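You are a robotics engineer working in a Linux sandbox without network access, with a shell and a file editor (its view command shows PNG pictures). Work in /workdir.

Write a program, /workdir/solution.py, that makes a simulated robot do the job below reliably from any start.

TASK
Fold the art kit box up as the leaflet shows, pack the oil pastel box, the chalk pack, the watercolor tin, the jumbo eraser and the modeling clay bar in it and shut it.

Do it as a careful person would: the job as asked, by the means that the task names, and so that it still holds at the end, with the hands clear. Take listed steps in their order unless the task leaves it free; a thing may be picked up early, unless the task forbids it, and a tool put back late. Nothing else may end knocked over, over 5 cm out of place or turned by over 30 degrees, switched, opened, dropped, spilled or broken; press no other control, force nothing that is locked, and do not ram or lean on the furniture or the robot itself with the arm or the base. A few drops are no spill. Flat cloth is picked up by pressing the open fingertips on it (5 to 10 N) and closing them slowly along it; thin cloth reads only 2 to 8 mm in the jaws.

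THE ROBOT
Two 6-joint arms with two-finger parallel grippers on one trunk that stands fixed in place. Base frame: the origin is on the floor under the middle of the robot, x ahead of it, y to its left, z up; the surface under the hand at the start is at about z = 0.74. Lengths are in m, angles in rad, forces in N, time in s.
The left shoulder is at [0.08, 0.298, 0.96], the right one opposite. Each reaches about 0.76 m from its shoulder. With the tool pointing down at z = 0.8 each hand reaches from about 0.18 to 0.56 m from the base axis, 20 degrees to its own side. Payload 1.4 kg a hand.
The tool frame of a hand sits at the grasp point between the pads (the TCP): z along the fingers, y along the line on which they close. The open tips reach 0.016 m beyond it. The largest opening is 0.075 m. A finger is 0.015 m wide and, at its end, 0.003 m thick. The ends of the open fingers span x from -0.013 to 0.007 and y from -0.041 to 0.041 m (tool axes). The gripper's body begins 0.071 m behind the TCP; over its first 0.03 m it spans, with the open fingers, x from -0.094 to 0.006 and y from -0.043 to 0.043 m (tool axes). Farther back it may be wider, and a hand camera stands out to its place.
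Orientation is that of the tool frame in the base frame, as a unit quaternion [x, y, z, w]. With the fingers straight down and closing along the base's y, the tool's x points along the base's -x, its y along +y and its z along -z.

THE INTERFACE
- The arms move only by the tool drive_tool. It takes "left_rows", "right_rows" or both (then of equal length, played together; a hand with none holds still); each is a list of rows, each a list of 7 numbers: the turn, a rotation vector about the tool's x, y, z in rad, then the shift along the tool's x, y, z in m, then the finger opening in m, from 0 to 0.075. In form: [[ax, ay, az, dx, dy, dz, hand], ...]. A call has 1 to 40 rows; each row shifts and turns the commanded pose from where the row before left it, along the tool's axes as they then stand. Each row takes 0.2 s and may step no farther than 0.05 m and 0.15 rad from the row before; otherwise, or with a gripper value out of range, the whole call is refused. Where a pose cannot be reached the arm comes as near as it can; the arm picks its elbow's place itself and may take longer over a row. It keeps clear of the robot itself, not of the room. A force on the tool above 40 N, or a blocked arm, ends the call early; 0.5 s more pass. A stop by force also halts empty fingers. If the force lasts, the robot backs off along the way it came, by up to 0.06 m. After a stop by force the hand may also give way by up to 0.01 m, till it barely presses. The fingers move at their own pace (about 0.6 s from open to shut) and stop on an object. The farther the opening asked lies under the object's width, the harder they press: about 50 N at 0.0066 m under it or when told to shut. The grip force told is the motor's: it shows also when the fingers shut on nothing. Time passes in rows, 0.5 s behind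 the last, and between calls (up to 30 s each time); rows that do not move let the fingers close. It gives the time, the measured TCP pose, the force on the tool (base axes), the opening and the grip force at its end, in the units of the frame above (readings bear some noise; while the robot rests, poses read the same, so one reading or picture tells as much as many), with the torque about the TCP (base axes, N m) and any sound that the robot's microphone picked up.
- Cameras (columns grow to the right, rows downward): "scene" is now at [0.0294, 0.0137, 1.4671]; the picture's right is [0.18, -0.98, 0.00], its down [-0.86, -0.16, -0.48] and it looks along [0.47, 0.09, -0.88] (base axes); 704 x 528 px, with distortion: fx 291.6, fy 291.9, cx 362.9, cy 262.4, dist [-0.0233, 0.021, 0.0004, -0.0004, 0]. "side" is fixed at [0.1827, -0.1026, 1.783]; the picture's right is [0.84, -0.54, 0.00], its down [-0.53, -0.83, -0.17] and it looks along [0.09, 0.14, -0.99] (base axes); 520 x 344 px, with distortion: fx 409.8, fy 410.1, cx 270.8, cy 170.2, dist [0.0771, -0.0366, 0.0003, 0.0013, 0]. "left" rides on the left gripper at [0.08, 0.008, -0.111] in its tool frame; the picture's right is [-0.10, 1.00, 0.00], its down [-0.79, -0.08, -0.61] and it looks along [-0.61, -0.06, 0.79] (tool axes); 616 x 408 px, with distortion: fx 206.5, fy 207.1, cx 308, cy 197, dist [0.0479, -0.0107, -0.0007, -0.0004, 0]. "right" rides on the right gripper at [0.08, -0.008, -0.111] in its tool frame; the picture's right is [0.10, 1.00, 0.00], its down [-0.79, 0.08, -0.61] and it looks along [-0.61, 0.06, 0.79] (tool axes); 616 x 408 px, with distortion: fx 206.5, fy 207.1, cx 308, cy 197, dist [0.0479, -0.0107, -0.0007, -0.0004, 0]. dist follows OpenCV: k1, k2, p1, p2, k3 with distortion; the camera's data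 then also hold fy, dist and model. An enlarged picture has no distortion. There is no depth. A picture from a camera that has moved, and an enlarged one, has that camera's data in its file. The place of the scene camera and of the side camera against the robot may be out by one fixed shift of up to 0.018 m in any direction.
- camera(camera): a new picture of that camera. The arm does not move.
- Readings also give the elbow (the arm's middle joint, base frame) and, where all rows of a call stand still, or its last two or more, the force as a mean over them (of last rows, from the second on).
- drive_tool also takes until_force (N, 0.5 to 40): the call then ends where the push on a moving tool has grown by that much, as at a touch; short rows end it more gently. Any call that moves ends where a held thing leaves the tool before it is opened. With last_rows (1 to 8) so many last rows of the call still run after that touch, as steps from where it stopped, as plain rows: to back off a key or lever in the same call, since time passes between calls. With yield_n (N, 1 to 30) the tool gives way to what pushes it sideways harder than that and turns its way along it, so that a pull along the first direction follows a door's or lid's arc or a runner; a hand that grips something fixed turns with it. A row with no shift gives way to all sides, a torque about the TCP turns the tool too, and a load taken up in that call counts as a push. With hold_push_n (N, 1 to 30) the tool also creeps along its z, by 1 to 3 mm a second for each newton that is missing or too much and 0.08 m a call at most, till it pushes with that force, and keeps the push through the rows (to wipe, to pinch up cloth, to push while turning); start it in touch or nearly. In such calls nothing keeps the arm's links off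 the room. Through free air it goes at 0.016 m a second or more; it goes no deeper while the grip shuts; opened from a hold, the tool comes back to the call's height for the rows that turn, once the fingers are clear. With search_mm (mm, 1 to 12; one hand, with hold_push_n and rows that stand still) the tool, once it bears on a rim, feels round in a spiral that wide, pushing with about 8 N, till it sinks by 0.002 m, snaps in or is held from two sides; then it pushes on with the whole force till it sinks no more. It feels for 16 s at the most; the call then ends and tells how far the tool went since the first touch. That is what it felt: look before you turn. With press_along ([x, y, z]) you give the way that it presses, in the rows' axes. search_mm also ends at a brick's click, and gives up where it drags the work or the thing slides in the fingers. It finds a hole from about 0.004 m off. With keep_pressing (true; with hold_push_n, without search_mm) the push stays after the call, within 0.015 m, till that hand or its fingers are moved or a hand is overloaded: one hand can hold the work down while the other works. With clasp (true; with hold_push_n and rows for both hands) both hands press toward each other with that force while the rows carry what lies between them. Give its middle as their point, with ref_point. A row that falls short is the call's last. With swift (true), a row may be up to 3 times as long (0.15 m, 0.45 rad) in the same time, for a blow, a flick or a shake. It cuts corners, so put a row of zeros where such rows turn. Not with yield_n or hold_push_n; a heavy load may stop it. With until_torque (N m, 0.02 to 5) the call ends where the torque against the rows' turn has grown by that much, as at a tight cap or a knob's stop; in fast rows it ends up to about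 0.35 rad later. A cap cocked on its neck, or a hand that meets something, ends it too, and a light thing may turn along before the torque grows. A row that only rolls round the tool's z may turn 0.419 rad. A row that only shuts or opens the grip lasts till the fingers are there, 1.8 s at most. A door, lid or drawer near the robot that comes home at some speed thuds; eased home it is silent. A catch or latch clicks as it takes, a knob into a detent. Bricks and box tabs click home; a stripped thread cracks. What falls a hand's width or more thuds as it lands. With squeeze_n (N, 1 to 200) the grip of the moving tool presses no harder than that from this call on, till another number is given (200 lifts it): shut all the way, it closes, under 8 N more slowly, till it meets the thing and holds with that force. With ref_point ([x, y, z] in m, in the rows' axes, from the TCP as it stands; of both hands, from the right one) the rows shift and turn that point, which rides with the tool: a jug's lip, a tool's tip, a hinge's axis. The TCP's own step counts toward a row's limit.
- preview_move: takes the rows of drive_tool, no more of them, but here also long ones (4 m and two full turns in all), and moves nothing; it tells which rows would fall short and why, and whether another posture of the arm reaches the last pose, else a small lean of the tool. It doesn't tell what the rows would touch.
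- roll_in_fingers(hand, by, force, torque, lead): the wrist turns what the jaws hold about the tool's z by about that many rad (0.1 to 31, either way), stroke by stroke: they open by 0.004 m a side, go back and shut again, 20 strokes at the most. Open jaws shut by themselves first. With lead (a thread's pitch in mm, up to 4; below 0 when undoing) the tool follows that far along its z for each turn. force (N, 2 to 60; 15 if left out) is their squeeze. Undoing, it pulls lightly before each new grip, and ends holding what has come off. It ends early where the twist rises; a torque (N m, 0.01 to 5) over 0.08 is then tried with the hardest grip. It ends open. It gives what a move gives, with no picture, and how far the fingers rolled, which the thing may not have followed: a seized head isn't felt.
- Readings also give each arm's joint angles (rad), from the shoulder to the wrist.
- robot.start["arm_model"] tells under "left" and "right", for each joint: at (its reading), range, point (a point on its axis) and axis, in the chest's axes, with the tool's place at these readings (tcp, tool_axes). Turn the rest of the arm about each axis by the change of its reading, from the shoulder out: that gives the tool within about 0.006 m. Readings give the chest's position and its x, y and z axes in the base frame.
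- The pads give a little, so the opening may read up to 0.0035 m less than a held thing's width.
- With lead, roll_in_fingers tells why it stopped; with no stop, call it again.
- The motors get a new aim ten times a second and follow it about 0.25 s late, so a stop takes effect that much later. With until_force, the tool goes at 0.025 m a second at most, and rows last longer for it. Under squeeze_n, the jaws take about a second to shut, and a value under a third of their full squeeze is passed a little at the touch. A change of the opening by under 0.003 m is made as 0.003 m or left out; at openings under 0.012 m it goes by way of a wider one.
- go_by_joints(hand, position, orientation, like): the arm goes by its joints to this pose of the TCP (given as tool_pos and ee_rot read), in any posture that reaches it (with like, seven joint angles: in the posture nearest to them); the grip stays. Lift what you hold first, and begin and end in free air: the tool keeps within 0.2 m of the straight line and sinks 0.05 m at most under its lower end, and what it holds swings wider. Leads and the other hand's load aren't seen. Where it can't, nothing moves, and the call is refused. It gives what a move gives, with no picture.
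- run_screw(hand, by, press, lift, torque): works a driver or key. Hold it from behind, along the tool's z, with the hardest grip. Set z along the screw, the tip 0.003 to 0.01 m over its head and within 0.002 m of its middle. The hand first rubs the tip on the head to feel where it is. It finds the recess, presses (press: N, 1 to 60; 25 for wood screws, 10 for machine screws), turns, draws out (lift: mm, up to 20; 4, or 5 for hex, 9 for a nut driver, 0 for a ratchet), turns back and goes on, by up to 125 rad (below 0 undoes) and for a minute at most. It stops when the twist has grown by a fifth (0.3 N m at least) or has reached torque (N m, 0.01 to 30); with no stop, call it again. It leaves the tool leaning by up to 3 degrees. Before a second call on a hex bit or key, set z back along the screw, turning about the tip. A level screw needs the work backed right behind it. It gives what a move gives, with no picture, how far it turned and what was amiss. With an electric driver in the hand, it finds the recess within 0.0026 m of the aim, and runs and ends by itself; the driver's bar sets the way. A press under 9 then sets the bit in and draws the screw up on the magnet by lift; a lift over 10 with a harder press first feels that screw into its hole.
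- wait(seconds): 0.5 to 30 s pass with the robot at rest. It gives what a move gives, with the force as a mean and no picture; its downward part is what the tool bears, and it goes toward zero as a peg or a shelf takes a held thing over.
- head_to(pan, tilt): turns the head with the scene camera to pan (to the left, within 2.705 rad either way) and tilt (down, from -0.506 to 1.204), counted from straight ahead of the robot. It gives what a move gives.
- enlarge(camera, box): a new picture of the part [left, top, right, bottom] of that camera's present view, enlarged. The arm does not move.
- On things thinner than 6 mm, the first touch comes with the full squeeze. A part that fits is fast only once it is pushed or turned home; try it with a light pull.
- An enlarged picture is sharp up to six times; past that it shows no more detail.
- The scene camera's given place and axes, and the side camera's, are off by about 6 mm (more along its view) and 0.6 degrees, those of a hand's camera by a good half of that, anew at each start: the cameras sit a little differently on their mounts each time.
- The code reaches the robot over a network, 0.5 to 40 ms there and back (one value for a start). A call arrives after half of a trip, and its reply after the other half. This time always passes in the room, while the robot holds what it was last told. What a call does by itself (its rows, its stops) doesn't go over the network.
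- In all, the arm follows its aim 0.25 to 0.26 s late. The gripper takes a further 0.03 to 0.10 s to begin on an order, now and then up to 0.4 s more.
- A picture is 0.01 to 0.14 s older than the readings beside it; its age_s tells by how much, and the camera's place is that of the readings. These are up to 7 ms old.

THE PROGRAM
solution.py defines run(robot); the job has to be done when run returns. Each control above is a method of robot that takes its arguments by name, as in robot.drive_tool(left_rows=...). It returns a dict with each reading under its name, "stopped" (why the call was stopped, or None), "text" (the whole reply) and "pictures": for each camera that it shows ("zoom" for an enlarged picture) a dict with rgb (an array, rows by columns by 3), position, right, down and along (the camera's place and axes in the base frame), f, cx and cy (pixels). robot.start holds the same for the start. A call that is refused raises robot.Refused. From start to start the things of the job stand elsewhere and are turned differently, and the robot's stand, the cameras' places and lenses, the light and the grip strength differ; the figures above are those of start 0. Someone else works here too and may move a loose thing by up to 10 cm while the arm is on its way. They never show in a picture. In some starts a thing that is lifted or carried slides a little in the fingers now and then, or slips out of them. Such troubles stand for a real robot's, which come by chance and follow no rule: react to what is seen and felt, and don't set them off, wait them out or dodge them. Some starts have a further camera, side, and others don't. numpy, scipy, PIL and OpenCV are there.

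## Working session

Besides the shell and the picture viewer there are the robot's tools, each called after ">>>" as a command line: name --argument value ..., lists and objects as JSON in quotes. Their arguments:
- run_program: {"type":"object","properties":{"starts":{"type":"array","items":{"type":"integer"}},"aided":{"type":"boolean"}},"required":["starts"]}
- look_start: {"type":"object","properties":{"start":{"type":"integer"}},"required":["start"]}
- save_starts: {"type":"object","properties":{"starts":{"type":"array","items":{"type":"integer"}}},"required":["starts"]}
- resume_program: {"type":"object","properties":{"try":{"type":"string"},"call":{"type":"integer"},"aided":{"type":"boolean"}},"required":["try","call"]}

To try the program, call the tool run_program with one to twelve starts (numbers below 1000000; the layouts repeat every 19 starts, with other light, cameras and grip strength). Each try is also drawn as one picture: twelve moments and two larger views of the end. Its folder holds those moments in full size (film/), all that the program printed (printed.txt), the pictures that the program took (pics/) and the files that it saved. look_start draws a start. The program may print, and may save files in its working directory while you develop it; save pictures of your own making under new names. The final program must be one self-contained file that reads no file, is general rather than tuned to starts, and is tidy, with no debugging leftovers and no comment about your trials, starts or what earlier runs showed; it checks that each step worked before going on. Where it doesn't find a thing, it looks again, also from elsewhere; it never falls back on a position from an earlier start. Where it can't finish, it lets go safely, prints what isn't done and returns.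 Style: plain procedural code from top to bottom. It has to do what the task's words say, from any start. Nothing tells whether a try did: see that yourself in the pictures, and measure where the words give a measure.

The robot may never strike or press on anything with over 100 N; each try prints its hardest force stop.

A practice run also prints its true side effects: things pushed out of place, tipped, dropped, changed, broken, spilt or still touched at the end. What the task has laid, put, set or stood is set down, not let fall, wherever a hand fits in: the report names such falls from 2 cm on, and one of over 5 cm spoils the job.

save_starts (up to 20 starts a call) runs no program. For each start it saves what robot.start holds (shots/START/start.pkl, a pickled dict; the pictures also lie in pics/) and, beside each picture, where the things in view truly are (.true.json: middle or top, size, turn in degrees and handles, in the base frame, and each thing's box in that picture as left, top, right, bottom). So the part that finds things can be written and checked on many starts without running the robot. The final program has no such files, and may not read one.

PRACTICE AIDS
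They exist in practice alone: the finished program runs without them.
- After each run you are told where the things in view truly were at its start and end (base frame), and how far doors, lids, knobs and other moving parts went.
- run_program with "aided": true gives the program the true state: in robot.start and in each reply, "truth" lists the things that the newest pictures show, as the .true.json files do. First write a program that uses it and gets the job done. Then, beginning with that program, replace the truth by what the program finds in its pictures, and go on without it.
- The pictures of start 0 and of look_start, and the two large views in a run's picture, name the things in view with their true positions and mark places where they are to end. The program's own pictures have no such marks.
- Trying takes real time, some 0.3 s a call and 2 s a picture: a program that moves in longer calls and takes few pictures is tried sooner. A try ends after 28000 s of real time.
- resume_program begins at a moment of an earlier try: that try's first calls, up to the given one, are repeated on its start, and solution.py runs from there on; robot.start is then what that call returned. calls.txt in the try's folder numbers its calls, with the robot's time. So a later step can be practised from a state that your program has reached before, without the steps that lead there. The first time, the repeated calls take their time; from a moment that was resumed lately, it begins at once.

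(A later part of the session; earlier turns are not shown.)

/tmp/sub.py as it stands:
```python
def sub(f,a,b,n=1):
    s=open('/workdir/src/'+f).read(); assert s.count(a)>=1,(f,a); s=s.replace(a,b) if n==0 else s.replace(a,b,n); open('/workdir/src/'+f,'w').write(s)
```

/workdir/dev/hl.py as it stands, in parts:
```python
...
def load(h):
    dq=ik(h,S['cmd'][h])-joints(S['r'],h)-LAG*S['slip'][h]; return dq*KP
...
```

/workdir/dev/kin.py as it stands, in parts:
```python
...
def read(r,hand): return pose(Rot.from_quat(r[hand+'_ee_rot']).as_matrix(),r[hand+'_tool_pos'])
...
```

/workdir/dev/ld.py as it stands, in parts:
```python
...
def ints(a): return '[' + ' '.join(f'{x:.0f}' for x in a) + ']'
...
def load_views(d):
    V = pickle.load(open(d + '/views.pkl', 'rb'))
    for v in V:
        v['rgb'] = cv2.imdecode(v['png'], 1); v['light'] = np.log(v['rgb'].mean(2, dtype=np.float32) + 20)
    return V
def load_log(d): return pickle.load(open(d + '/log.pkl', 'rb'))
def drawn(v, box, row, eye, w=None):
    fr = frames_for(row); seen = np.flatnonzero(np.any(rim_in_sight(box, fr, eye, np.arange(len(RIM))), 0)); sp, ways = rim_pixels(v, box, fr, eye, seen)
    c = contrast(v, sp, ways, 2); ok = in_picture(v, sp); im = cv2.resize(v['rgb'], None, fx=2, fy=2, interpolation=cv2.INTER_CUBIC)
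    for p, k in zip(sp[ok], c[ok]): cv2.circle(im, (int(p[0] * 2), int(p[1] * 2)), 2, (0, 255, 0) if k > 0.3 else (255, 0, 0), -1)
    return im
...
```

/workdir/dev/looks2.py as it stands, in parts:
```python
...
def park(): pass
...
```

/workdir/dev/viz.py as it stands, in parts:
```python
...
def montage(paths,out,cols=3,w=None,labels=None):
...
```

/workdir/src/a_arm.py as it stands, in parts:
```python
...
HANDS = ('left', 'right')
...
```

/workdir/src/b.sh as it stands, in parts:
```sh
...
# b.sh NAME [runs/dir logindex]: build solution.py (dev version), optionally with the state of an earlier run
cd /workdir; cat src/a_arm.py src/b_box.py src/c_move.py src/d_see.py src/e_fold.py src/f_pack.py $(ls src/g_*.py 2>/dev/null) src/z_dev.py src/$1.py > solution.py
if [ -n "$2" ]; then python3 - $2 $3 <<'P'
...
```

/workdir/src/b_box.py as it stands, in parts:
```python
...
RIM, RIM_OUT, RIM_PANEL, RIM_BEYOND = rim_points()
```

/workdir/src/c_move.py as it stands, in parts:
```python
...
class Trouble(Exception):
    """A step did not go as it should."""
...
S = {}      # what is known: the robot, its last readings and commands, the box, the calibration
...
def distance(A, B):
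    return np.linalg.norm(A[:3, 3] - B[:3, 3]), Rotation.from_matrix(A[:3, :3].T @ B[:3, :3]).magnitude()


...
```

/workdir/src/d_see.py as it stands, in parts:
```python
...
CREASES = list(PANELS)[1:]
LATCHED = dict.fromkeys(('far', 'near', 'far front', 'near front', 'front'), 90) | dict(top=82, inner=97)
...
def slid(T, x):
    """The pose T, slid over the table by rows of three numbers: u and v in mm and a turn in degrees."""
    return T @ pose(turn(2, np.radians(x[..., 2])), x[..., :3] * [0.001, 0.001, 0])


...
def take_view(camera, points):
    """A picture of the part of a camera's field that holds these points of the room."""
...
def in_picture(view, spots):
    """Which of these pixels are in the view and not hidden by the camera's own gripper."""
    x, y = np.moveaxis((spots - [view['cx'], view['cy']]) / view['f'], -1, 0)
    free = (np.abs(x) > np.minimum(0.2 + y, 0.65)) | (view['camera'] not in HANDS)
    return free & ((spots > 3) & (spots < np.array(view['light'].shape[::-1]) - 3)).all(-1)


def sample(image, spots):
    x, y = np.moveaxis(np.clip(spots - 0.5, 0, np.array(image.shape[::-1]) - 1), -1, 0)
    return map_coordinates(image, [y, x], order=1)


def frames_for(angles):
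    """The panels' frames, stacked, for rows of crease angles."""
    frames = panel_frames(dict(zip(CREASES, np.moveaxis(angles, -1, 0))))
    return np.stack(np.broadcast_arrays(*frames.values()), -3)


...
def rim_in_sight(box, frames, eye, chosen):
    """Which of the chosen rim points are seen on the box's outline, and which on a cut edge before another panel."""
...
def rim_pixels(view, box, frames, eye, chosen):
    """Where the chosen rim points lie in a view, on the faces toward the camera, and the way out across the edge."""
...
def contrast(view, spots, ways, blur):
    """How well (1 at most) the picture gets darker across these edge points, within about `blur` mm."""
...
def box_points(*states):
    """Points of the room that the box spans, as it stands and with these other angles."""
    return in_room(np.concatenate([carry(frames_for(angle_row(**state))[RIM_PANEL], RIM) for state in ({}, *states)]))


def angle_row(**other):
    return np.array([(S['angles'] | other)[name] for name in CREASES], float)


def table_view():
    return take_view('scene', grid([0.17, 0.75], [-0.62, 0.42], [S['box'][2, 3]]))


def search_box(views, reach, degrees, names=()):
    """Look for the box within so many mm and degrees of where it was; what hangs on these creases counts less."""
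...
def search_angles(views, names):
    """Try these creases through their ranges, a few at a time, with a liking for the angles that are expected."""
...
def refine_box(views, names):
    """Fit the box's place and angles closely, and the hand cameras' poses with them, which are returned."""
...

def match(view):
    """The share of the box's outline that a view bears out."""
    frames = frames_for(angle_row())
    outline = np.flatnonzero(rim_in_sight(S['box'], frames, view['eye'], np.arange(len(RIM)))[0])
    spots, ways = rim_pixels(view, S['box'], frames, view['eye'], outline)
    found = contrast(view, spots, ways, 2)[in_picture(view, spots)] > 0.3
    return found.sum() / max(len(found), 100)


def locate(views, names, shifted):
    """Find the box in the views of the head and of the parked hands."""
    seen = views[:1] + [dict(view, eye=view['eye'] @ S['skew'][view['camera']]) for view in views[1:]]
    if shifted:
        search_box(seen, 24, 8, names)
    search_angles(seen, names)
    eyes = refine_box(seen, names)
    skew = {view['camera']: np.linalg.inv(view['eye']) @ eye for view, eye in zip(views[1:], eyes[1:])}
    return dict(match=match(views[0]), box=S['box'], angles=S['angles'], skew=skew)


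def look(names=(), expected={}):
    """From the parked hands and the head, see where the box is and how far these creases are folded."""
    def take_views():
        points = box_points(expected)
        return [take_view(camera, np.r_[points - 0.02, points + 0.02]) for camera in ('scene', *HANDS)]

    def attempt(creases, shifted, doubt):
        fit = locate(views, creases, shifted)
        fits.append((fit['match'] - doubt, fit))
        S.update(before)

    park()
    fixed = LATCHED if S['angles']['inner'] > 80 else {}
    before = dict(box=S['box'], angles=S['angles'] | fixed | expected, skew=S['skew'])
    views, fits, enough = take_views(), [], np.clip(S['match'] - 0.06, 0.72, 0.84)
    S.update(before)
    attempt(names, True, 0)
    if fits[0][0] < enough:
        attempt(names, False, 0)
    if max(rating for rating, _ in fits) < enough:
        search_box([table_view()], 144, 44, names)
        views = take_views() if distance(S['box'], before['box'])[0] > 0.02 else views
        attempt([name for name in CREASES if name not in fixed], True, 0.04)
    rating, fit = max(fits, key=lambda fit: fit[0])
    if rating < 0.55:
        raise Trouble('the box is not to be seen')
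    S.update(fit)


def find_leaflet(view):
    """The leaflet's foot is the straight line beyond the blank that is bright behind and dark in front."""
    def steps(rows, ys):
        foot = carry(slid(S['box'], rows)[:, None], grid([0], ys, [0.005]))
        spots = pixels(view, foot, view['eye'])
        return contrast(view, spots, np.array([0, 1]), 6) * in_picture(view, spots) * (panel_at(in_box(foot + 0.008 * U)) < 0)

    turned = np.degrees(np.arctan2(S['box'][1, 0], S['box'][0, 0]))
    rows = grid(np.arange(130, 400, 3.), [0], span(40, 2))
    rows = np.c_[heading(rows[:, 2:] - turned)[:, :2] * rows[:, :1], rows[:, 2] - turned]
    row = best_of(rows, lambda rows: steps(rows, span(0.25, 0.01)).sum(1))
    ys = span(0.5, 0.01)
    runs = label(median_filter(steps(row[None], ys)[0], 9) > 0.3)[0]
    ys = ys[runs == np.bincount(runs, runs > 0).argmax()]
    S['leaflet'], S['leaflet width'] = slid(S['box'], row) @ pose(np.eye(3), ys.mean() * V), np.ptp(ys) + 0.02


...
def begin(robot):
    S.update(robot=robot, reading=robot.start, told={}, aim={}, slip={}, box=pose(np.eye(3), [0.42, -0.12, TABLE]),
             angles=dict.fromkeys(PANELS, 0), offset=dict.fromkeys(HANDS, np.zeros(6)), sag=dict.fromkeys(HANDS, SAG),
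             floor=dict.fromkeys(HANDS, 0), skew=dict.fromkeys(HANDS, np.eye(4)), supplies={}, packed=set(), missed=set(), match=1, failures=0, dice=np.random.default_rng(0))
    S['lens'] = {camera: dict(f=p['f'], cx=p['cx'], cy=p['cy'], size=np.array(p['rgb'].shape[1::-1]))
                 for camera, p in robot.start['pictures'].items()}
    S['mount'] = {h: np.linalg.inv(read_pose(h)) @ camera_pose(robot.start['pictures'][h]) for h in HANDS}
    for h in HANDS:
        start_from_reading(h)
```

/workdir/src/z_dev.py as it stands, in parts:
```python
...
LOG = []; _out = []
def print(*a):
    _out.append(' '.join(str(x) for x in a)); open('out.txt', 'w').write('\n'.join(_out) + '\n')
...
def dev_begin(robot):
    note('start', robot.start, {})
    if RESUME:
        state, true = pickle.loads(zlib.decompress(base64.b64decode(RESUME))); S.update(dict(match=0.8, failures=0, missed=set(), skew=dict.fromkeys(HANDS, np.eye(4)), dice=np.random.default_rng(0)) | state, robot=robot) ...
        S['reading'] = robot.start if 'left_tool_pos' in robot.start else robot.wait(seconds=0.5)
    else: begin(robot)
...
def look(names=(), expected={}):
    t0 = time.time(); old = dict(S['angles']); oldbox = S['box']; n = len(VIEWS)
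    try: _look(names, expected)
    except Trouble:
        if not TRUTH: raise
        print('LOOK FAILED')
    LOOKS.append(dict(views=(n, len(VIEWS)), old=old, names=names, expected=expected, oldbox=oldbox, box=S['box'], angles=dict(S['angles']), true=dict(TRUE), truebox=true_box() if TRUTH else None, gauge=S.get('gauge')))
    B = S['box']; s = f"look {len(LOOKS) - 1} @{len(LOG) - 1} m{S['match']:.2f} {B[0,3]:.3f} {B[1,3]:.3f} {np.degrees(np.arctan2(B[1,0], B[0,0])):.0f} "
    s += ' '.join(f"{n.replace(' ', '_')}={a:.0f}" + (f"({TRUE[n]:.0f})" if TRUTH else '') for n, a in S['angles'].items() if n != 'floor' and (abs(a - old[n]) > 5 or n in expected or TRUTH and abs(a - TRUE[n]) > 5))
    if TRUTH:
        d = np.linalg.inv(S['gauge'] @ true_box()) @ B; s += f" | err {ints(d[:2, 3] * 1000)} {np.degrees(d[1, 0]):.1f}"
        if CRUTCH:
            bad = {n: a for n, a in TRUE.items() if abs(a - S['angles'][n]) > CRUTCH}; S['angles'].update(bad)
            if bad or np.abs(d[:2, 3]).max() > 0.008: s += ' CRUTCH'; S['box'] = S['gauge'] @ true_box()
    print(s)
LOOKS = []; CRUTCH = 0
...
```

```bash
cd /workdir; grep "^look" runs/094_start18/out.txt | sed -n '21,36p' | cut -c1-190; cat > /tmp/t20.py <<'P'
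exec(open('/workdir/dev/ld.py').read())
d,i=sys.argv[1],int(sys.argv[2]); L=load_log(d); W=load_views(d); K=pickle.load(open(d+'/looks.pkl','rb')); k=K[i]
vs=W[k['views'][0]:k['views'][0]+3]; S.update(L[vs[0]['log']-1]['S']); print(k['views'],k['names'],k['expected'],S['skew']['left'][:3,3],S['skew']['right'][:3,3])
S['box']=k['oldbox']; S['angles']=k['old']|k['expected']; S.update(locate(vs,k['names'],int(sys.argv[3]))); print(S['match'],{n:(round(a),round(k['true'].get(n,0))) for n,a in S['angles'].items()})
if k['truebox'] is not None: B=k['gauge']@k['truebox']; print(ints(1000*(np.linalg.inv(B)@S['box'])[:2,3]))
ims=[drawn(v,S['box'],angle_row(),v['eye']@S['skew'].get(v['camera'],np.eye(4))) for v in vs]
montage(ims,'/tmp/m.png',cols=2,w=750)
P
python3 /tmp/t20.py runs/094_start18 33 0
```

```text
look 20 @276 m0.90 0.419 -0.085 -30 back=43(40) far_wing=99(98) far_front=81(90) near_front=92(90) | err [-0 -0] -0.2
look 21 @287 m0.75 0.420 -0.085 -30 back=44(42) far_front=82(90) near_wing=68(70) near_front=82(90) | err [-0 0] -0.2
look 22 @298 m0.79 0.419 -0.085 -30 back=44(42) far_front=81(90) near_wing=68(70) near_front=104(90) | err [1 0] -0.3
look 23 @309 m0.81 0.419 -0.085 -30 back=43(43) far_front=81(90) near_wing=72(70) near_front=104(90) | err [-0 1] -0.3
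look 24 @320 m0.80 0.419 -0.085 -30 back=44(42) far_front=82(90) far_back=88(86) near_wing=96(98) near_front=104(90) | err [1 1] -0.2
look 25 @330 m0.86 0.418 -0.086 -30 back=8(5) lid=17(20) flap=58(56) far_front=81(90) near_front=104(90) | err [-0 -1] -0.2
look 26 @370 m0.87 0.418 -0.086 -30 far_front=81(90) near_front=104(90) | err [-1 1] -0.2
look 27 @383 m0.87 0.418 -0.086 -30 far_front=81(90) near_front=104(90) | err [-1 0] -0.3
look 28 @392 m0.78 0.427 -0.079 -20 far_front=96(90) far_back=80(83) near_front=92(90) | err [0 0] -0.4
look 29 @408 m0.96 0.428 -0.076 -19 back=51(76) lid=45(46) flap=74(71) far_front=96(90) far_back=80(89) | err [0 -1] -0.4
look 30 @424 m0.95 0.429 -0.070 -18 back=51(86) lid=52(54) flap=28(31) far_front=96(90) far_back=80(89) | err [0 -1] -0.7
look 31 @441 m0.93 0.447 -0.011 -17 back=48(52) lid=56(52) flap=33(31) far_back=88(87) | err [1 3] -0.5
look 32 @447 m0.93 0.428 -0.095 -23  | err [0 2] -0.2
look 33 @464 m0.94 0.451 -0.041 -22 back=51(52) lid=53(52) flap=32(32) far_front=96(90) near_front=100(90) | err [0 1] -0.7
look 34 @470 m0.87 0.428 -0.089 -26 far_front=96(90) near_front=100(90) | err [0 -1] -1.0
look 35 @487 m0.94 0.457 -0.035 -25 back=49(52) lid=55(52) flap=41(32) far_front=104(90) near_front=100(90) | err [1 1] -0.6
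(144, 148) ['back', 'lid', 'flap'] {'back': 89, 'lid': 92, 'flap': 87} [ 0. -0.  0.] [ 0. -0.  0.]
0.349862258953168 {'floor': (0, 0), 'front': (91, 90), 'top': (86, 84), 'inner': (96, 95), 'back': (72, 52), 'lid': (62, 52), 'flap': (100, 32), 'far': (91, 89), 'far wing': (96, 97), 'far front': (92, 90), 'far back': (88, 87), 'near': (90, 91), 'near wing': (100, 96), 'near front': (92, 90), 'near back': (88, 88)}
[-1 -59]
```

View /tmp/m.png

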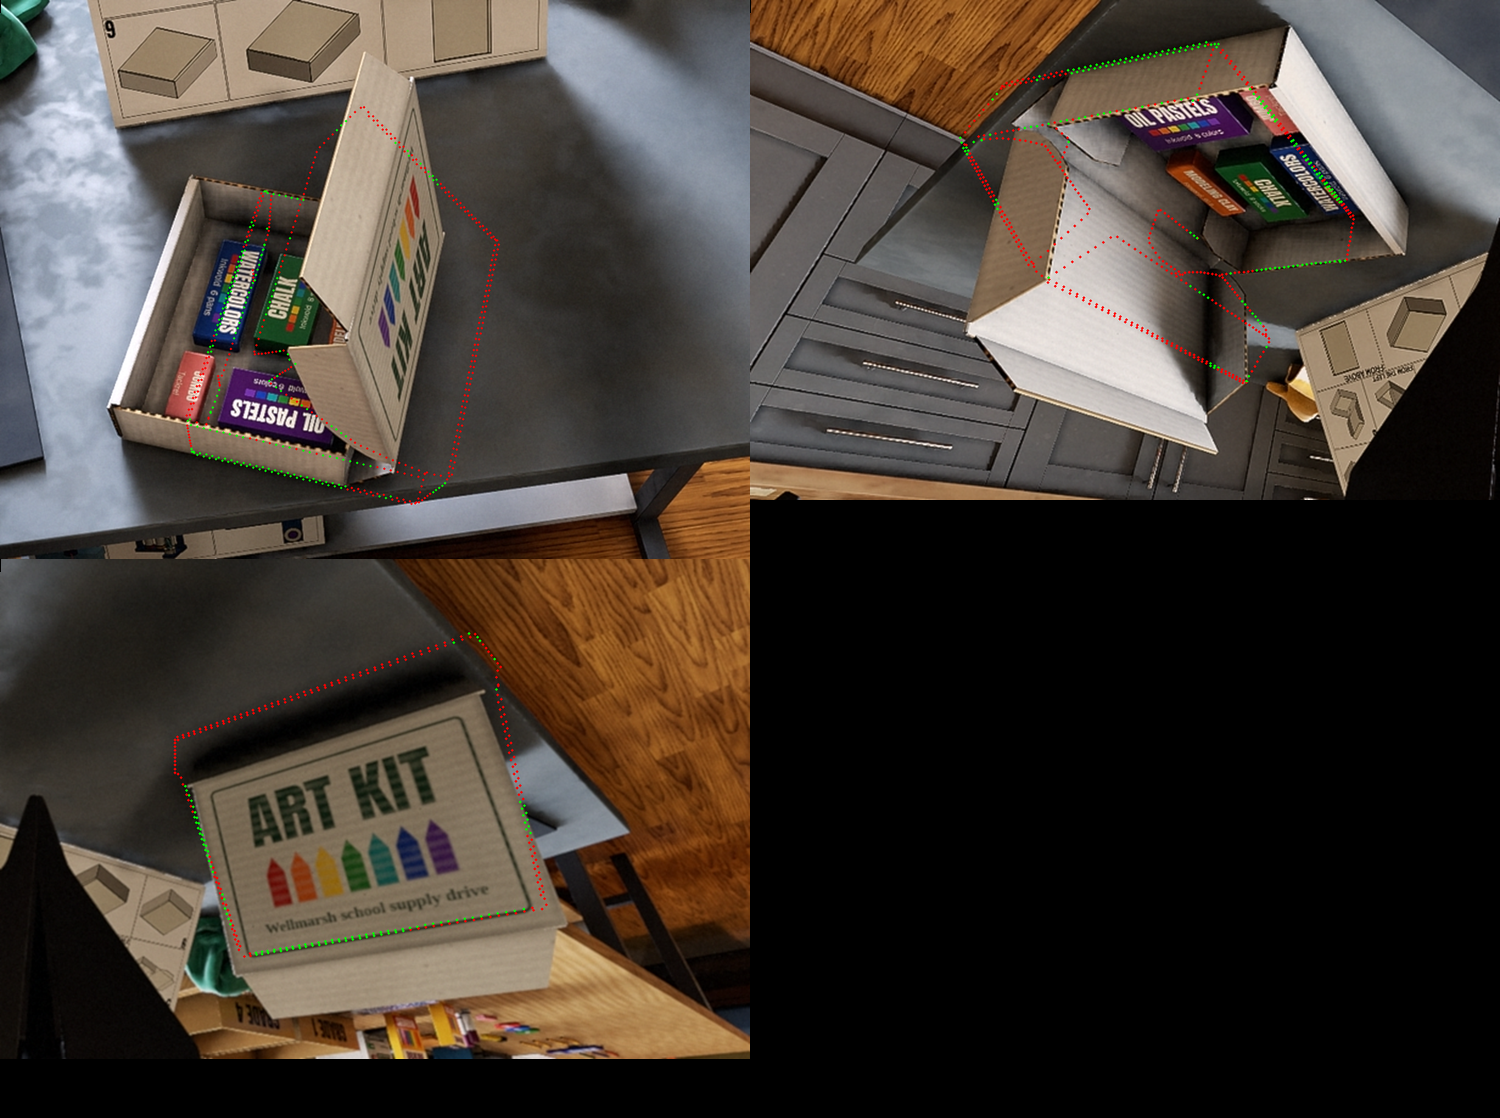

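```bash
cd /workdir; python3 - <<'P'
exec(open('/tmp/sub.py').read())
s=open('src/d_see.py').read()
a=s.index('def locate(views'); b=s.index('def find_leaflet')
s=s[:a]+'''def locate(views, names, shifted):
    """Find the box in the views of the head and of the parked hands."""
    if shifted:
        search_box(views, 24, 8, names)
    search_angles(views, names)
    eyes = refine_box(views, names)
    skew = {view['camera']: S['skew'][view['camera']] @ np.linalg.inv(view['eye']) @ eye for view, eye in zip(views[1:], eyes[1:])}
    return dict(match=match(views[0]), box=S['box'], angles=S['angles'], skew=skew)


def box_views(points):
    views = [take_view(camera, np.r_[points - 0.02, points + 0.02]) for camera in ('scene', *HANDS)]
    return views[:1] + [dict(view, eye=view['eye'] @ S['skew'][view['camera']]) for view in views[1:]]


def look(names=(), expected={}):
    """From the parked hands and the head, see where the box is and how far these creases are folded.
    It is sought where and as it should be, then all over the table."""
    park()
    fixed = LATCHED if S['angles']['inner'] > 80 else {}
    box, old, views = S['box'], S['angles'] | fixed, box_views(box_points(expected))
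    fits, enough = [], np.clip(S['match'] - 0.07, 0.72, 0.84)
    for angles, reach in [(old | expected, 24), (old | expected, 0), (old | expected, 144)] + [(old, 144)] * bool(expected):
        S.update(box=box, angles=angles)
        if reach > 100:
            search_box([table_view(), *views[1:]], reach, 44, names)
            moved = distance(S['box'], box)[0] > 0.02
            fit = locate(box_views(box_points(old, expected)) if moved else views, [name for name in CREASES if name not in fixed], True)
        else:
            fit = locate(views, names, reach > 0)
        fits.append((fit['match'] - 0.04 * (reach > 100), fit))
        if fits[-1][0] > enough:
            break
    rating, fit = max(fits, key=lambda fit: fit[0])
    S.update(fit if rating > 0.55 else dict(box=box, angles=old))
    if rating <= 0.55:
        raise Trouble('the box is not to be seen')


'''+s[b:]
open('src/d_see.py','w').write(s)
P
export OMP_NUM_THREADS=1; (OLD=1 Q=1 python3 dev/looks2.py "runs/094_start9:range(12,16)" "runs/094_start18:range(29,36)" > /tmp/o1.txt 2>&1 &  Q=1 python3 dev/looks2.py "runs/094_start18:range(12,29)" > /tmp/o2.txt 2>&1; wait); cat /tmp/o1.txt /tmp/o2.txt; sed -i 's/locate(vs,k\[.names.\],int(sys.argv\[3\]))/locate(vs[:1]+[dict(v,eye=v["eye"]@S["skew"][v["camera"]]) for v in vs[1:]],k["names"],int(sys.argv[3]))/' /tmp/t20.py; python3 /tmp/t20.py runs/094_start18 21 1
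```

```text
runs/094_start9
12 m0.95 0.6s  top=55(48) inner=-3(4) far_front=83(95) err [0 -1] -0.7
13 m0.94 1.0s  far_front=96(90) near_front=99(90) err [0 1] -0.6
runs/094_start18
29 m0.93 2.2s  back=50(76) far_back=80(89) err [0 0] -0.3
30 m0.93 2.2s  back=49(86) err [0 0] -0.6
31 m0.92 9.5s wide  err [0 -0] -0.6
33 m0.93 9.6s wide  err [0 1] -0.7
35 m0.91 9.2s wide  err [0 -0] -0.5
n 11 bad 8 time 42 match [0.9  0.91 0.93]
runs/094_start18
12 m0.82 15.0s widewide  err [-0 1] -0.0
13 m0.85 0.8s  far_front=81(95) err [0 1] -0.0
14 m0.86 1.3s  near_front=-2(90) err [0 1] -0.0
21 m0.73 15.7s widewide back=51(42) lid=9(20) err [0 -0] -0.4
28 m0.77 11.3s wide  err [-0 2] -0.3
n 17 bad 4 time 67 match [0.73 0.78 0.85]
(89, 93) ['near wing', 'back'] {'near wing': 70, 'back': np.float64(42.67900743898788)} [ 0. -0.  0.] [ 0. -0.  0.]
0.7242206235011991 {'floor': (0, 0), 'front': (89, 90), 'top': (85, 83), 'inner': (99, 96), 'back': (43, 42), 'lid': (19, 20), 'flap': (-1, -1), 'far': (89, 89), 'far wing': (98, 98), 'far front': (81, 90), 'far back': (87, 86), 'near': (91, 90), 'near wing': (70, 70), 'near front': (92, 90), 'near back': (87, 87)}
[-0 0]
```

View /tmp/m.png

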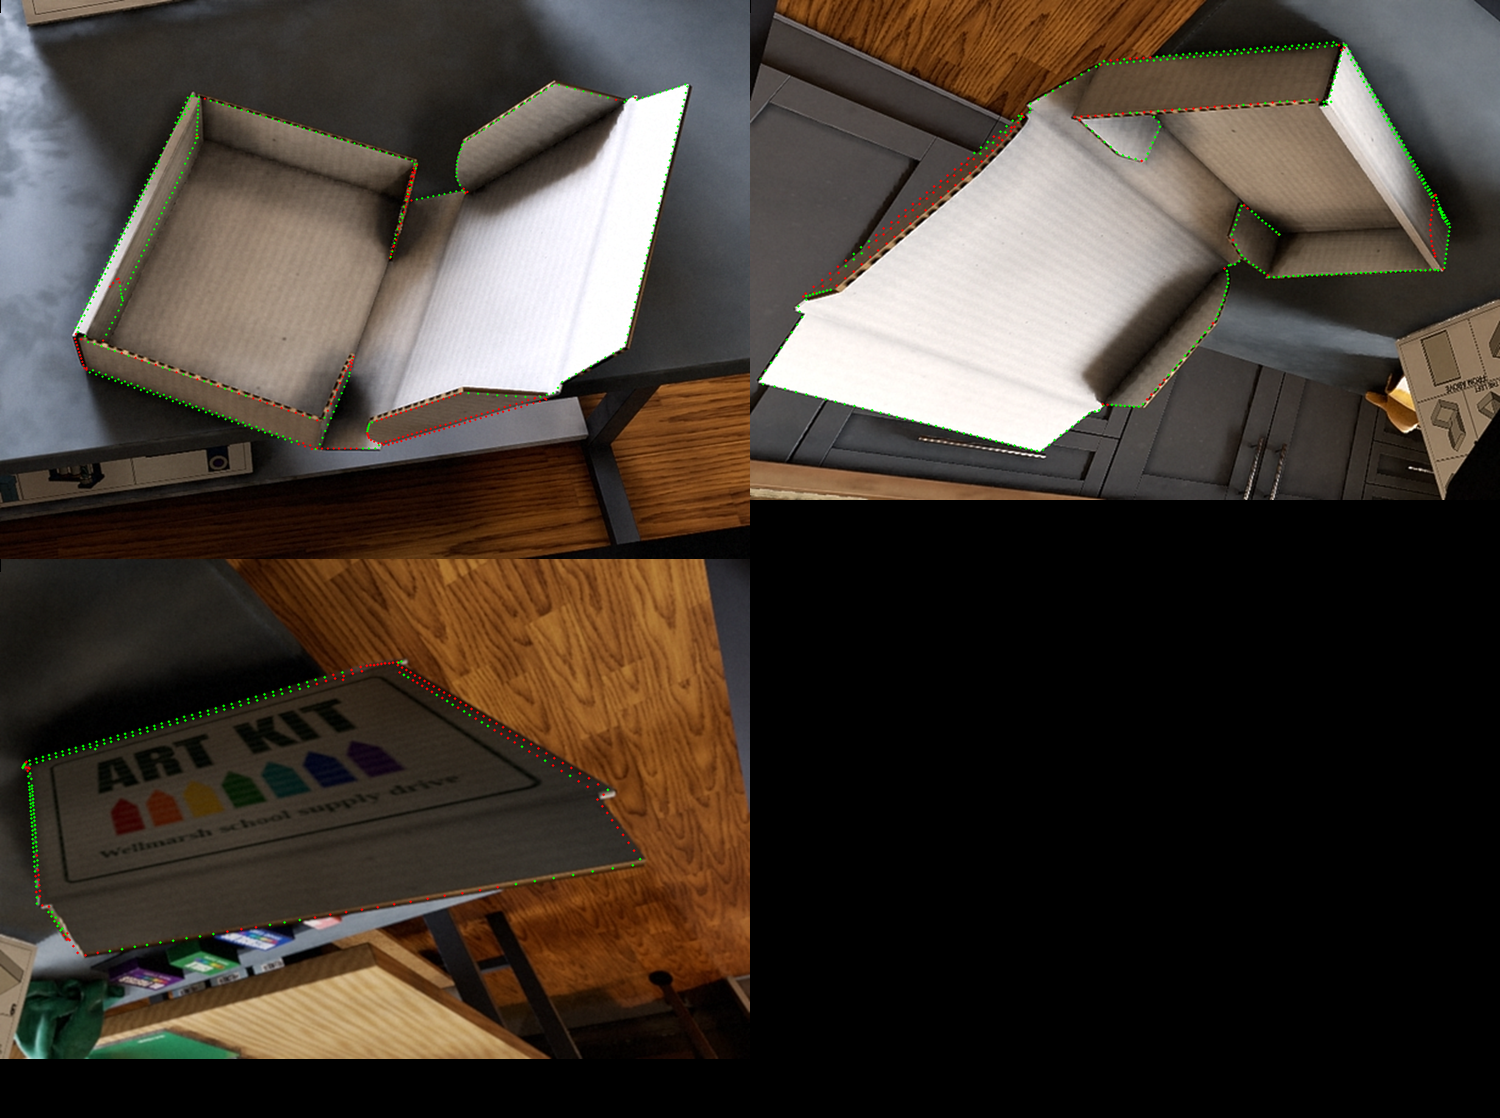

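```bash
cd /workdir; cat > /tmp/t23.py <<'P'
exec(open('/workdir/dev/ld.py').read())
def found(view, eye):
    frames = frames_for(angle_row())
    outline = np.flatnonzero(rim_in_sight(S['box'], frames, eye, np.arange(len(RIM)))[0])
    spots, ways = rim_pixels(view, S['box'], frames, eye, outline); ok=in_picture(view, spots); spots,ways=spots[ok],ways[ok]
    c=contrast(view, spots, ways, 2)
    sg=max(2*view['scale'],0.8)
    if 'col' not in view: view['col']=cv2.GaussianBlur(np.log(view['rgb'].astype(np.float32)+20),(0,0),sg*0.7)
    d=np.array([sample(view['col'][...,k],spots-sg*ways)-sample(view['col'][...,k],spots+sg*ways) for k in range(3)])
    return np.c_[c>0.3, np.abs(c)>0.3, np.abs(d).max(0)>0.09]
def meas(vs,skew):
    f=[found(v,v['eye']@np.linalg.inv(S['skew'][v['camera']])@skew[v['camera']] if v['camera'] in HANDS else v['eye']) for v in vs]
    return np.r_[f[0].sum(0)/max(len(f[0]),100), np.concatenate(f).mean(0)]
rng=np.random.default_rng(0); R=[];Wr=[]
for d,sel in (('runs/094_start18',range(1,29,2)),('runs/094_start9',range(1,15,3)),('runs/094_start10',range(2)),('runs/091_start9',range(1,11,2))):
    L=load_log(d); W=load_views(d); K=pickle.load(open(d+'/looks.pkl','rb'))
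    for i in sel:
        k=K[i]; vs=W[k['views'][0]:k['views'][0]+3]; S['skew']=dict.fromkeys(HANDS,np.eye(4)); S.update(L[vs[0]['log']-1]['S'])
        vs=vs[:1]+[dict(v,eye=v["eye"]@S["skew"][v["camera"]]) for v in vs[1:]]
        S['box']=k['box']; S['angles']=k['angles']|(LATCHED if k['angles']['inner']>80 else {}); a0=S['angles']; fit=locate(vs,[],False); r=meas(vs,fit['skew']); R.append(r); ws=[]
        for x in ([0,25,0],[20,0,0],[0,-18,5]):
            S['box']=slid(k['box'],np.array(x,float)); S['angles']=a0; fit=locate(vs,['back','lid'],False)
            if distance(S['box'],k['box'])[0]>0.008: ws.append(meas(vs,fit['skew']))
        Wr+=ws; print(d[5:],i,r,np.max(ws,0) if ws else '')
R=np.array(R);Wr=np.array(Wr); print(np.percentile(R,[0,10,50],0)); print(np.percentile(Wr,[100,90,50],0))
P
OMP_NUM_THREADS=1 python3 /tmp/t23.py
```

```text
094_start18 1 [0.95 0.99 0.99 0.94 0.98 0.98] [0.51 0.56 0.56 0.64 0.69 0.7 ]
094_start18 3 [0.91 0.97 0.99 0.93 0.96 0.98] [0.45 0.57 0.57 0.56 0.65 0.67]
094_start18 5 [0.86 0.95 0.96 0.8  0.88 0.9 ] [0.4  0.6  0.61 0.46 0.61 0.63]
094_start18 7 [0.91 0.98 0.99 0.92 0.96 0.99] [0.4  0.53 0.55 0.46 0.55 0.57]
094_start18 9 [0.89 0.98 0.99 0.89 0.95 0.99] [0.47 0.56 0.59 0.51 0.58 0.62]
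094_start18 11 [0.9  0.99 1.   0.89 0.95 0.99] [0.47 0.57 0.59 0.53 0.65 0.69]
094_start18 13 [0.85 0.96 0.99 0.85 0.94 0.99] [0.48 0.63 0.63 0.5  0.7  0.72]
094_start18 15 [0.87 0.96 1.   0.88 0.95 0.99] [0.38 0.55 0.55 0.46 0.61 0.63]
094_start18 17 [0.9  0.96 0.98 0.83 0.93 0.96] [0.39 0.55 0.56 0.48 0.6  0.61]
094_start18 19 [0.88 0.96 0.98 0.85 0.94 0.98] [0.52 0.67 0.68 0.47 0.64 0.66]
094_start18 21 [0.74 0.92 0.97 0.74 0.89 0.93] [0.44 0.64 0.66 0.51 0.63 0.65]
094_start18 23 [0.8  0.97 0.99 0.75 0.88 0.96] [0.48 0.67 0.67 0.47 0.56 0.59]
094_start18 25 [0.85 0.96 0.99 0.79 0.91 0.97] [0.5  0.7  0.69 0.46 0.6  0.63]
094_start18 27 [0.85 0.96 0.99 0.76 0.9  0.98] [0.5  0.69 0.7  0.45 0.6  0.62]
094_start9 1 [0.99 0.99 1.   0.98 0.99 0.99] [0.47 0.55 0.54 0.52 0.61 0.6 ]
094_start9 4 [0.98 0.99 1.   0.95 0.97 0.99] [0.42 0.53 0.53 0.52 0.6  0.63]
094_start9 7 [0.99 0.99 1.   0.94 0.97 0.99] [0.46 0.54 0.56 0.5  0.56 0.56]
094_start9 10 [0.98 0.99 1.   0.95 0.97 0.98] [0.56 0.69 0.68 0.63 0.74 0.74]
094_start9 13 [0.95 0.98 0.99 0.95 0.98 0.99] [0.46 0.54 0.55 0.49 0.59 0.59]
094_start10 0 [0.77 0.8  0.79 0.9  0.91 0.91] [0.46 0.52 0.51 0.54 0.61 0.6 ]
094_start10 1 [0.76 0.78 0.78 0.87 0.9  0.9 ] [0.42 0.49 0.5  0.48 0.56 0.56]
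091_start9 1 [0.96 0.99 1.   0.92 0.96 0.99] [0.39 0.62 0.63 0.43 0.56 0.59]
091_start9 3 [0.92 0.96 0.98 0.84 0.93 0.97] [0.43 0.66 0.65 0.43 0.56 0.57]
091_start9 5 [0.94 0.99 0.99 0.88 0.95 0.96] [0.48 0.61 0.64 0.45 0.55 0.55]
091_start9 7 [0.81 0.91 0.95 0.68 0.79 0.83] [0.48 0.67 0.71 0.45 0.6  0.61]
091_start9 9 [0.92 0.96 0.98 0.88 0.94 0.95] [0.56 0.65 0.64 0.5  0.64 0.65]
[[0.74 0.78 0.78 0.68 0.79 0.83]
 [0.79 0.91 0.95 0.75 0.88 0.9 ]
 [0.9  0.97 0.99 0.88 0.94 0.98]]
[[0.56 0.7  0.71 0.64 0.74 0.74]
 [0.48 0.66 0.67 0.51 0.62 0.64]
 [0.38 0.52 0.53 0.41 0.54 0.55]]
```

```bash
cd /workdir; python3 - <<'P'
exec(open('/tmp/sub.py').read())
s=open('src/d_see.py').read()
a=s.index('def match(view)'); b=s.index('def locate(')
s=s[:a]+'''def match(views, eyes):
    """The share of the box's outline along which the views show a change of colour."""
    frames, found = frames_for(angle_row()), []
    for view, eye in zip(views, eyes):
        outline = np.flatnonzero(rim_in_sight(S['box'], frames, eye, np.arange(len(RIM)))[0])
        spots, ways = rim_pixels(view, S['box'], frames, eye, outline)
        sigma = max(2 * view['scale'], 0.8)
        colours = cv2.split(cv2.GaussianBlur(np.log(view['rgb'].astype(np.float32) + 20), (0, 0), 0.7 * sigma))
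        steps = [sample(colour, spots - sigma * ways) - sample(colour, spots + sigma * ways) for colour in colours]
        found += list(np.abs(steps).max(0)[in_picture(view, spots)] > 0.09)
    return sum(found) / max(len(found), 250)


'''+s[b:]
open('src/d_see.py','w').write(s)
sub('d_see.py',"match=match(views[0])","match=match(views, eyes)")
sub('d_see.py',"""    fits, enough = [], np.clip(S['match'] - 0.07, 0.72, 0.84)
""","""    fits = []
""")
sub('d_see.py',"fits[-1][0] > enough","fits[-1][0] > 0.86")
sub('d_see.py',"rating > 0.55 else","rating > 0.7 else")
sub('d_see.py',"rating <= 0.55","rating <= 0.7")
sub('d_see.py',"match=1, failures","failures")
sub('z_dev.py',"""f"look {len(LOOKS) - 1} @{len(LOG) - 1} m{S['match']:.2f}""","""f"look {len(LOOKS) - 1} @{len(LOG) - 1} m{S.get('match', 0):.2f}""")
P
export OMP_NUM_THREADS=1; (OLD=1 Q=1 python3 dev/looks2.py "runs/094_start9:range(16)" runs/094_start10 "runs/091_start9:range(1,11)" > /tmp/o1.txt 2>&1 &  Q=1 python3 dev/looks2.py "runs/094_start18" > /tmp/o2.txt 2>&1; wait); cat /tmp/o1.txt /tmp/o2.txt
```

```text
runs/094_start9
8 m0.99 0.8s  near=92(85) near_front=89(83) err [0 1] -0.6
9 m1.00 0.7s  near_front=89(83) err [0 -0] -0.7
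10 m0.98 0.9s  near=92(85) err [0 -0] -0.7
11 m0.98 0.9s  near=92(85) err [0 -0] -0.6
12 m0.99 0.9s  far_front=83(95) err [0 0] -0.7
13 m0.99 1.3s  near_front=100(90) err [0 1] -0.6
runs/094_start10
runs/091_start9
4 m0.96 2.0s  near_back=84(90) err [-0 -0] -0.6
n 38 bad 8 time 42 match [0.9  0.93 0.98]
runs/094_start18
4 m0.89 1.1s  near=90(74) err [0 1] -0.1
7 m0.93 0.7s  near=76(90) near_back=92(85) err [0 1] 0.1
13 m0.99 0.8s  far_front=81(95) err [0 1] -0.1
14 m0.96 1.3s  near_front=-2(90) err [0 1] -0.1
20 m0.95 2.1s  lid=17(24) err [-1 -1] -0.2
29 m0.96 2.2s  back=50(76) far_back=80(89) err [-0 1] -0.2
30 m0.93 2.1s  back=50(86) err [0 -0] -0.8
31 m0.96 9.3s wide  err [1 0] -0.5
33 m0.95 9.6s wide  err [0 1] -0.8
35 m0.94 9.2s wide near_back=82(88) err [0 0] -0.6
n 37 bad 10 time 78 match [0.89 0.94 0.96]
```

```bash
cd /workdir; grep -n "" runs/094_start18/out.txt | cut -c1-250 | sed -n '/look 18 /,/look 25 /p' | grep -v " off "
```

```text
121:look 18 @255 m0.85 0.422 -0.084 -27 back=42(42) lid=24(24) far_front=96(90) near_front=-1(90) near_back=84(90) | err [0 0] -0.0
122:== 638.1 far wing {'far wing': 70, 'back': np.float64(42.294121404451595)}
123:plan 1.28 right [134 -204 203] [[-1.0, -0.0, -0.0], [-0.0, 0.4, -0.91]] [ 0. 10.  3.] [[-0.48, 0.83, -0.28], [0.14, -0.24, -0.96]]
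124:258 push |l [-6 7 3] e[-6 -3 -1] F[0 0 -19] w0 |r [134 -186 155] e[0 -2 -2] F[-0 0 -0] w50 |box [7 7 1] -27 0 far_back=86 back=42
125:259 fold |l [-6 8 3] e[-6 -2 -1] F[0 0 -19] w0 |r [90 -166 164] e[1 -0 -1] F[0 -0 -0] w2 |box [7 7 1] -27 0 lid=26 far_wing=129 flap=-7
127:look 19 @265 m0.85 0.421 -0.084 -27 back=42(41) far_wing=71(71) far_front=96(90) near_front=-1(90) near_back=85(90) | err [-1 0] -0.1
128:== 669.3 far wing {'far wing': 100, 'back': np.float64(41.973809083359924)}
129:plan 1.06 right [151 -202 202] [[-1.0, 0.0, 0.0], [0.0, 0.42, -0.91]] [  0. -20.   3.] [[-0.73, 0.63, -0.27], [0.24, -0.14, -0.96]]
130:268 push |l [-5 -24 4] e[-5 -4 -0] F[2 0 -20] w0 |r [132 -162 167] e[-1 -2 -4] F[-0 0 1] w52 |box [7 7 1] -27 0 near_back=86
131:269 fold |l [-7 -25 4] e[-7 -5 0] F[2 1 -20] w0 |r [89 -189 160] e[4 -6 -2] F[-1 2 -2] w5 |box [6 6 1] -29 0 back=40 far_wing=172 flap=-3
133:look 20 @276 m0.90 0.419 -0.085 -30 back=43(40) far_wing=99(98) far_front=81(90) near_front=92(90) | err [-0 -0] -0.2
134:== 694.7 near wing {'near wing': 70, 'back': np.float64(42.67900743898788)}
135:plan 1.58 right [-134 -213 199] [[0.94, -0.31, -0.15], [0.0, 0.45, -0.89]] [  0. -20.   3.] [[-0.9, 0.35, -0.26], [0.28, 0.0, -0.96]]
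136:279 push |l [-6 -25 3] e[-6 -5 -1] F[0 1 -19] w0 |r [-134 -193 150] e[-0 -3 -4] F[-1 -1 2] w50 |box [7 8 1] -29 0 lid=24 flap=-1
137:280 fold |l [-6 -25 3] e[-6 -5 -0] F[0 1 -20] w0 |r [-87 -173 161] e[2 -1 -3] F[-1 -1 2] w2 |box [7 8 1] -29 0 near_wing=128
139:look 21 @287 m0.75 0.420 -0.085 -30 back=44(42) far_front=82(90) near_wing=68(70) near_front=82(90) | err [-0 0] -0.2
140:== 732.5 near wing {'near wing': 100, 'back': np.float64(44.25639887726483)}
141:plan 1.77 right [-151 -207 192] [[0.87, -0.24, 0.44], [0.5, 0.41, -0.76]] [-50. -50.   3.] [[-0.93, 0.34, -0.14], [0.12, -0.07, -0.99]]
142:290 push |l [-55 -54 4] e[-5 -4 -0] F[-2 1 -18] w0 |r [-132 -163 165] e[1 -0 1] F[-1 -1 0] w52 |box [6 7 1] -29 0 lid=20
143:291 fold |l [-55 -54 4] e[-5 -4 -0] F[-2 1 -18] w0 |r [-84 -186 152] e[1 -1 -1] F[-3 -2 2] w0 |box [6 7 1] -29 0 back=44 lid=25
145:look 22 @298 m0.79 0.419 -0.085 -30 back=44(42) far_front=81(90) near_wing=68(70) near_front=104(90) | err [1 0] -0.3
146:== 769.3 near wing {'near wing': 100, 'back': np.float64(44.47753067477973)}
147:plan 1.62 right [-151 -197 201] [[0.97, -0.1, 0.24], [0.26, 0.39, -0.88]] [-50. -50.   3.] [[-0.93, 0.34, -0.14], [0.12, -0.07, -0.99]]
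148:301 push |l [-55 -54 4] e[-5 -4 0] F[-2 1 -19] w0 |r [-132 -155 171] e[1 -0 0] F[-1 -1 2] w51 |box [6 7 1] -29 0 
149:302 fold |l [-55 -54 4] e[-5 -4 0] F[-2 1 -19] w0 |r [-83 -178 161] e[2 -0 1] F[-1 -1 1] w0 |box [6 7 1] -29 0 back=47 lid=27
151:look 23 @309 m0.81 0.419 -0.085 -30 back=43(43) far_front=81(90) near_wing=72(70) near_front=104(90) | err [-0 1] -0.3
152:== 805.5 near wing {'near wing': 100, 'back': np.float64(42.92875108024765)}
153:plan 1.4 right [-151 -191 202] [[0.97, -0.1, 0.24], [0.26, 0.36, -0.9]] [-50. -50.   3.] [[-0.93, 0.34, -0.14], [0.12, -0.07, -0.99]]
154:312 push |l [-56 -53 3] e[-6 -3 -1] F[-2 1 -18] w0 |r [-133 -151 170] e[-0 -1 -0] F[-0 -0 -0] w52 |box [7 7 1] -29 0 lid=25
155:313 fold |l [-56 -53 3] e[-6 -3 -1] F[-2 1 -18] w0 |r [-92 -176 158] e[-7 -2 -3] F[2 1 -1] w4 |box [7 7 1] -29 0 lid=28 near_wing=172
157:look 24 @320 m0.80 0.419 -0.085 -30 back=44(42) far_front=82(90) far_back=88(86) near_wing=96(98) near_front=104(90) | err [1 1] -0.2
158:== 841.6 flap {'back': 12, 'lid': 24, 'flap': 62}
159:plan 0.58 right [0 -228 262] [[-1.0, -0.0, 0.0], [0.0, 0.42, -0.91]] [  0. -10.   3.] [[-0.91, 0.32, -0.27], [0.24, -0.14, -0.96]]
160:323 push |l [-4 -14 4] e[-4 -4 -0] F[0 0 -11] w0 |box [6 7 1] -29 0 lid=25
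161:324 fold |l [-4 -14 4] e[-4 -4 -0] F[0 0 -11] w0 |r [-0 -286 91] e[-0 2 -3] F[0 0 2] w2 |box [6 7 1] -29 0 near_back=85 back=2 lid=23 flap=112
163:look 25 @330 m0.86 0.418 -0.086 -30 back=8(5) lid=17(20) flap=58(56) far_front=81(90) near_front=104(90) | err [-0 -1] -0.2
```

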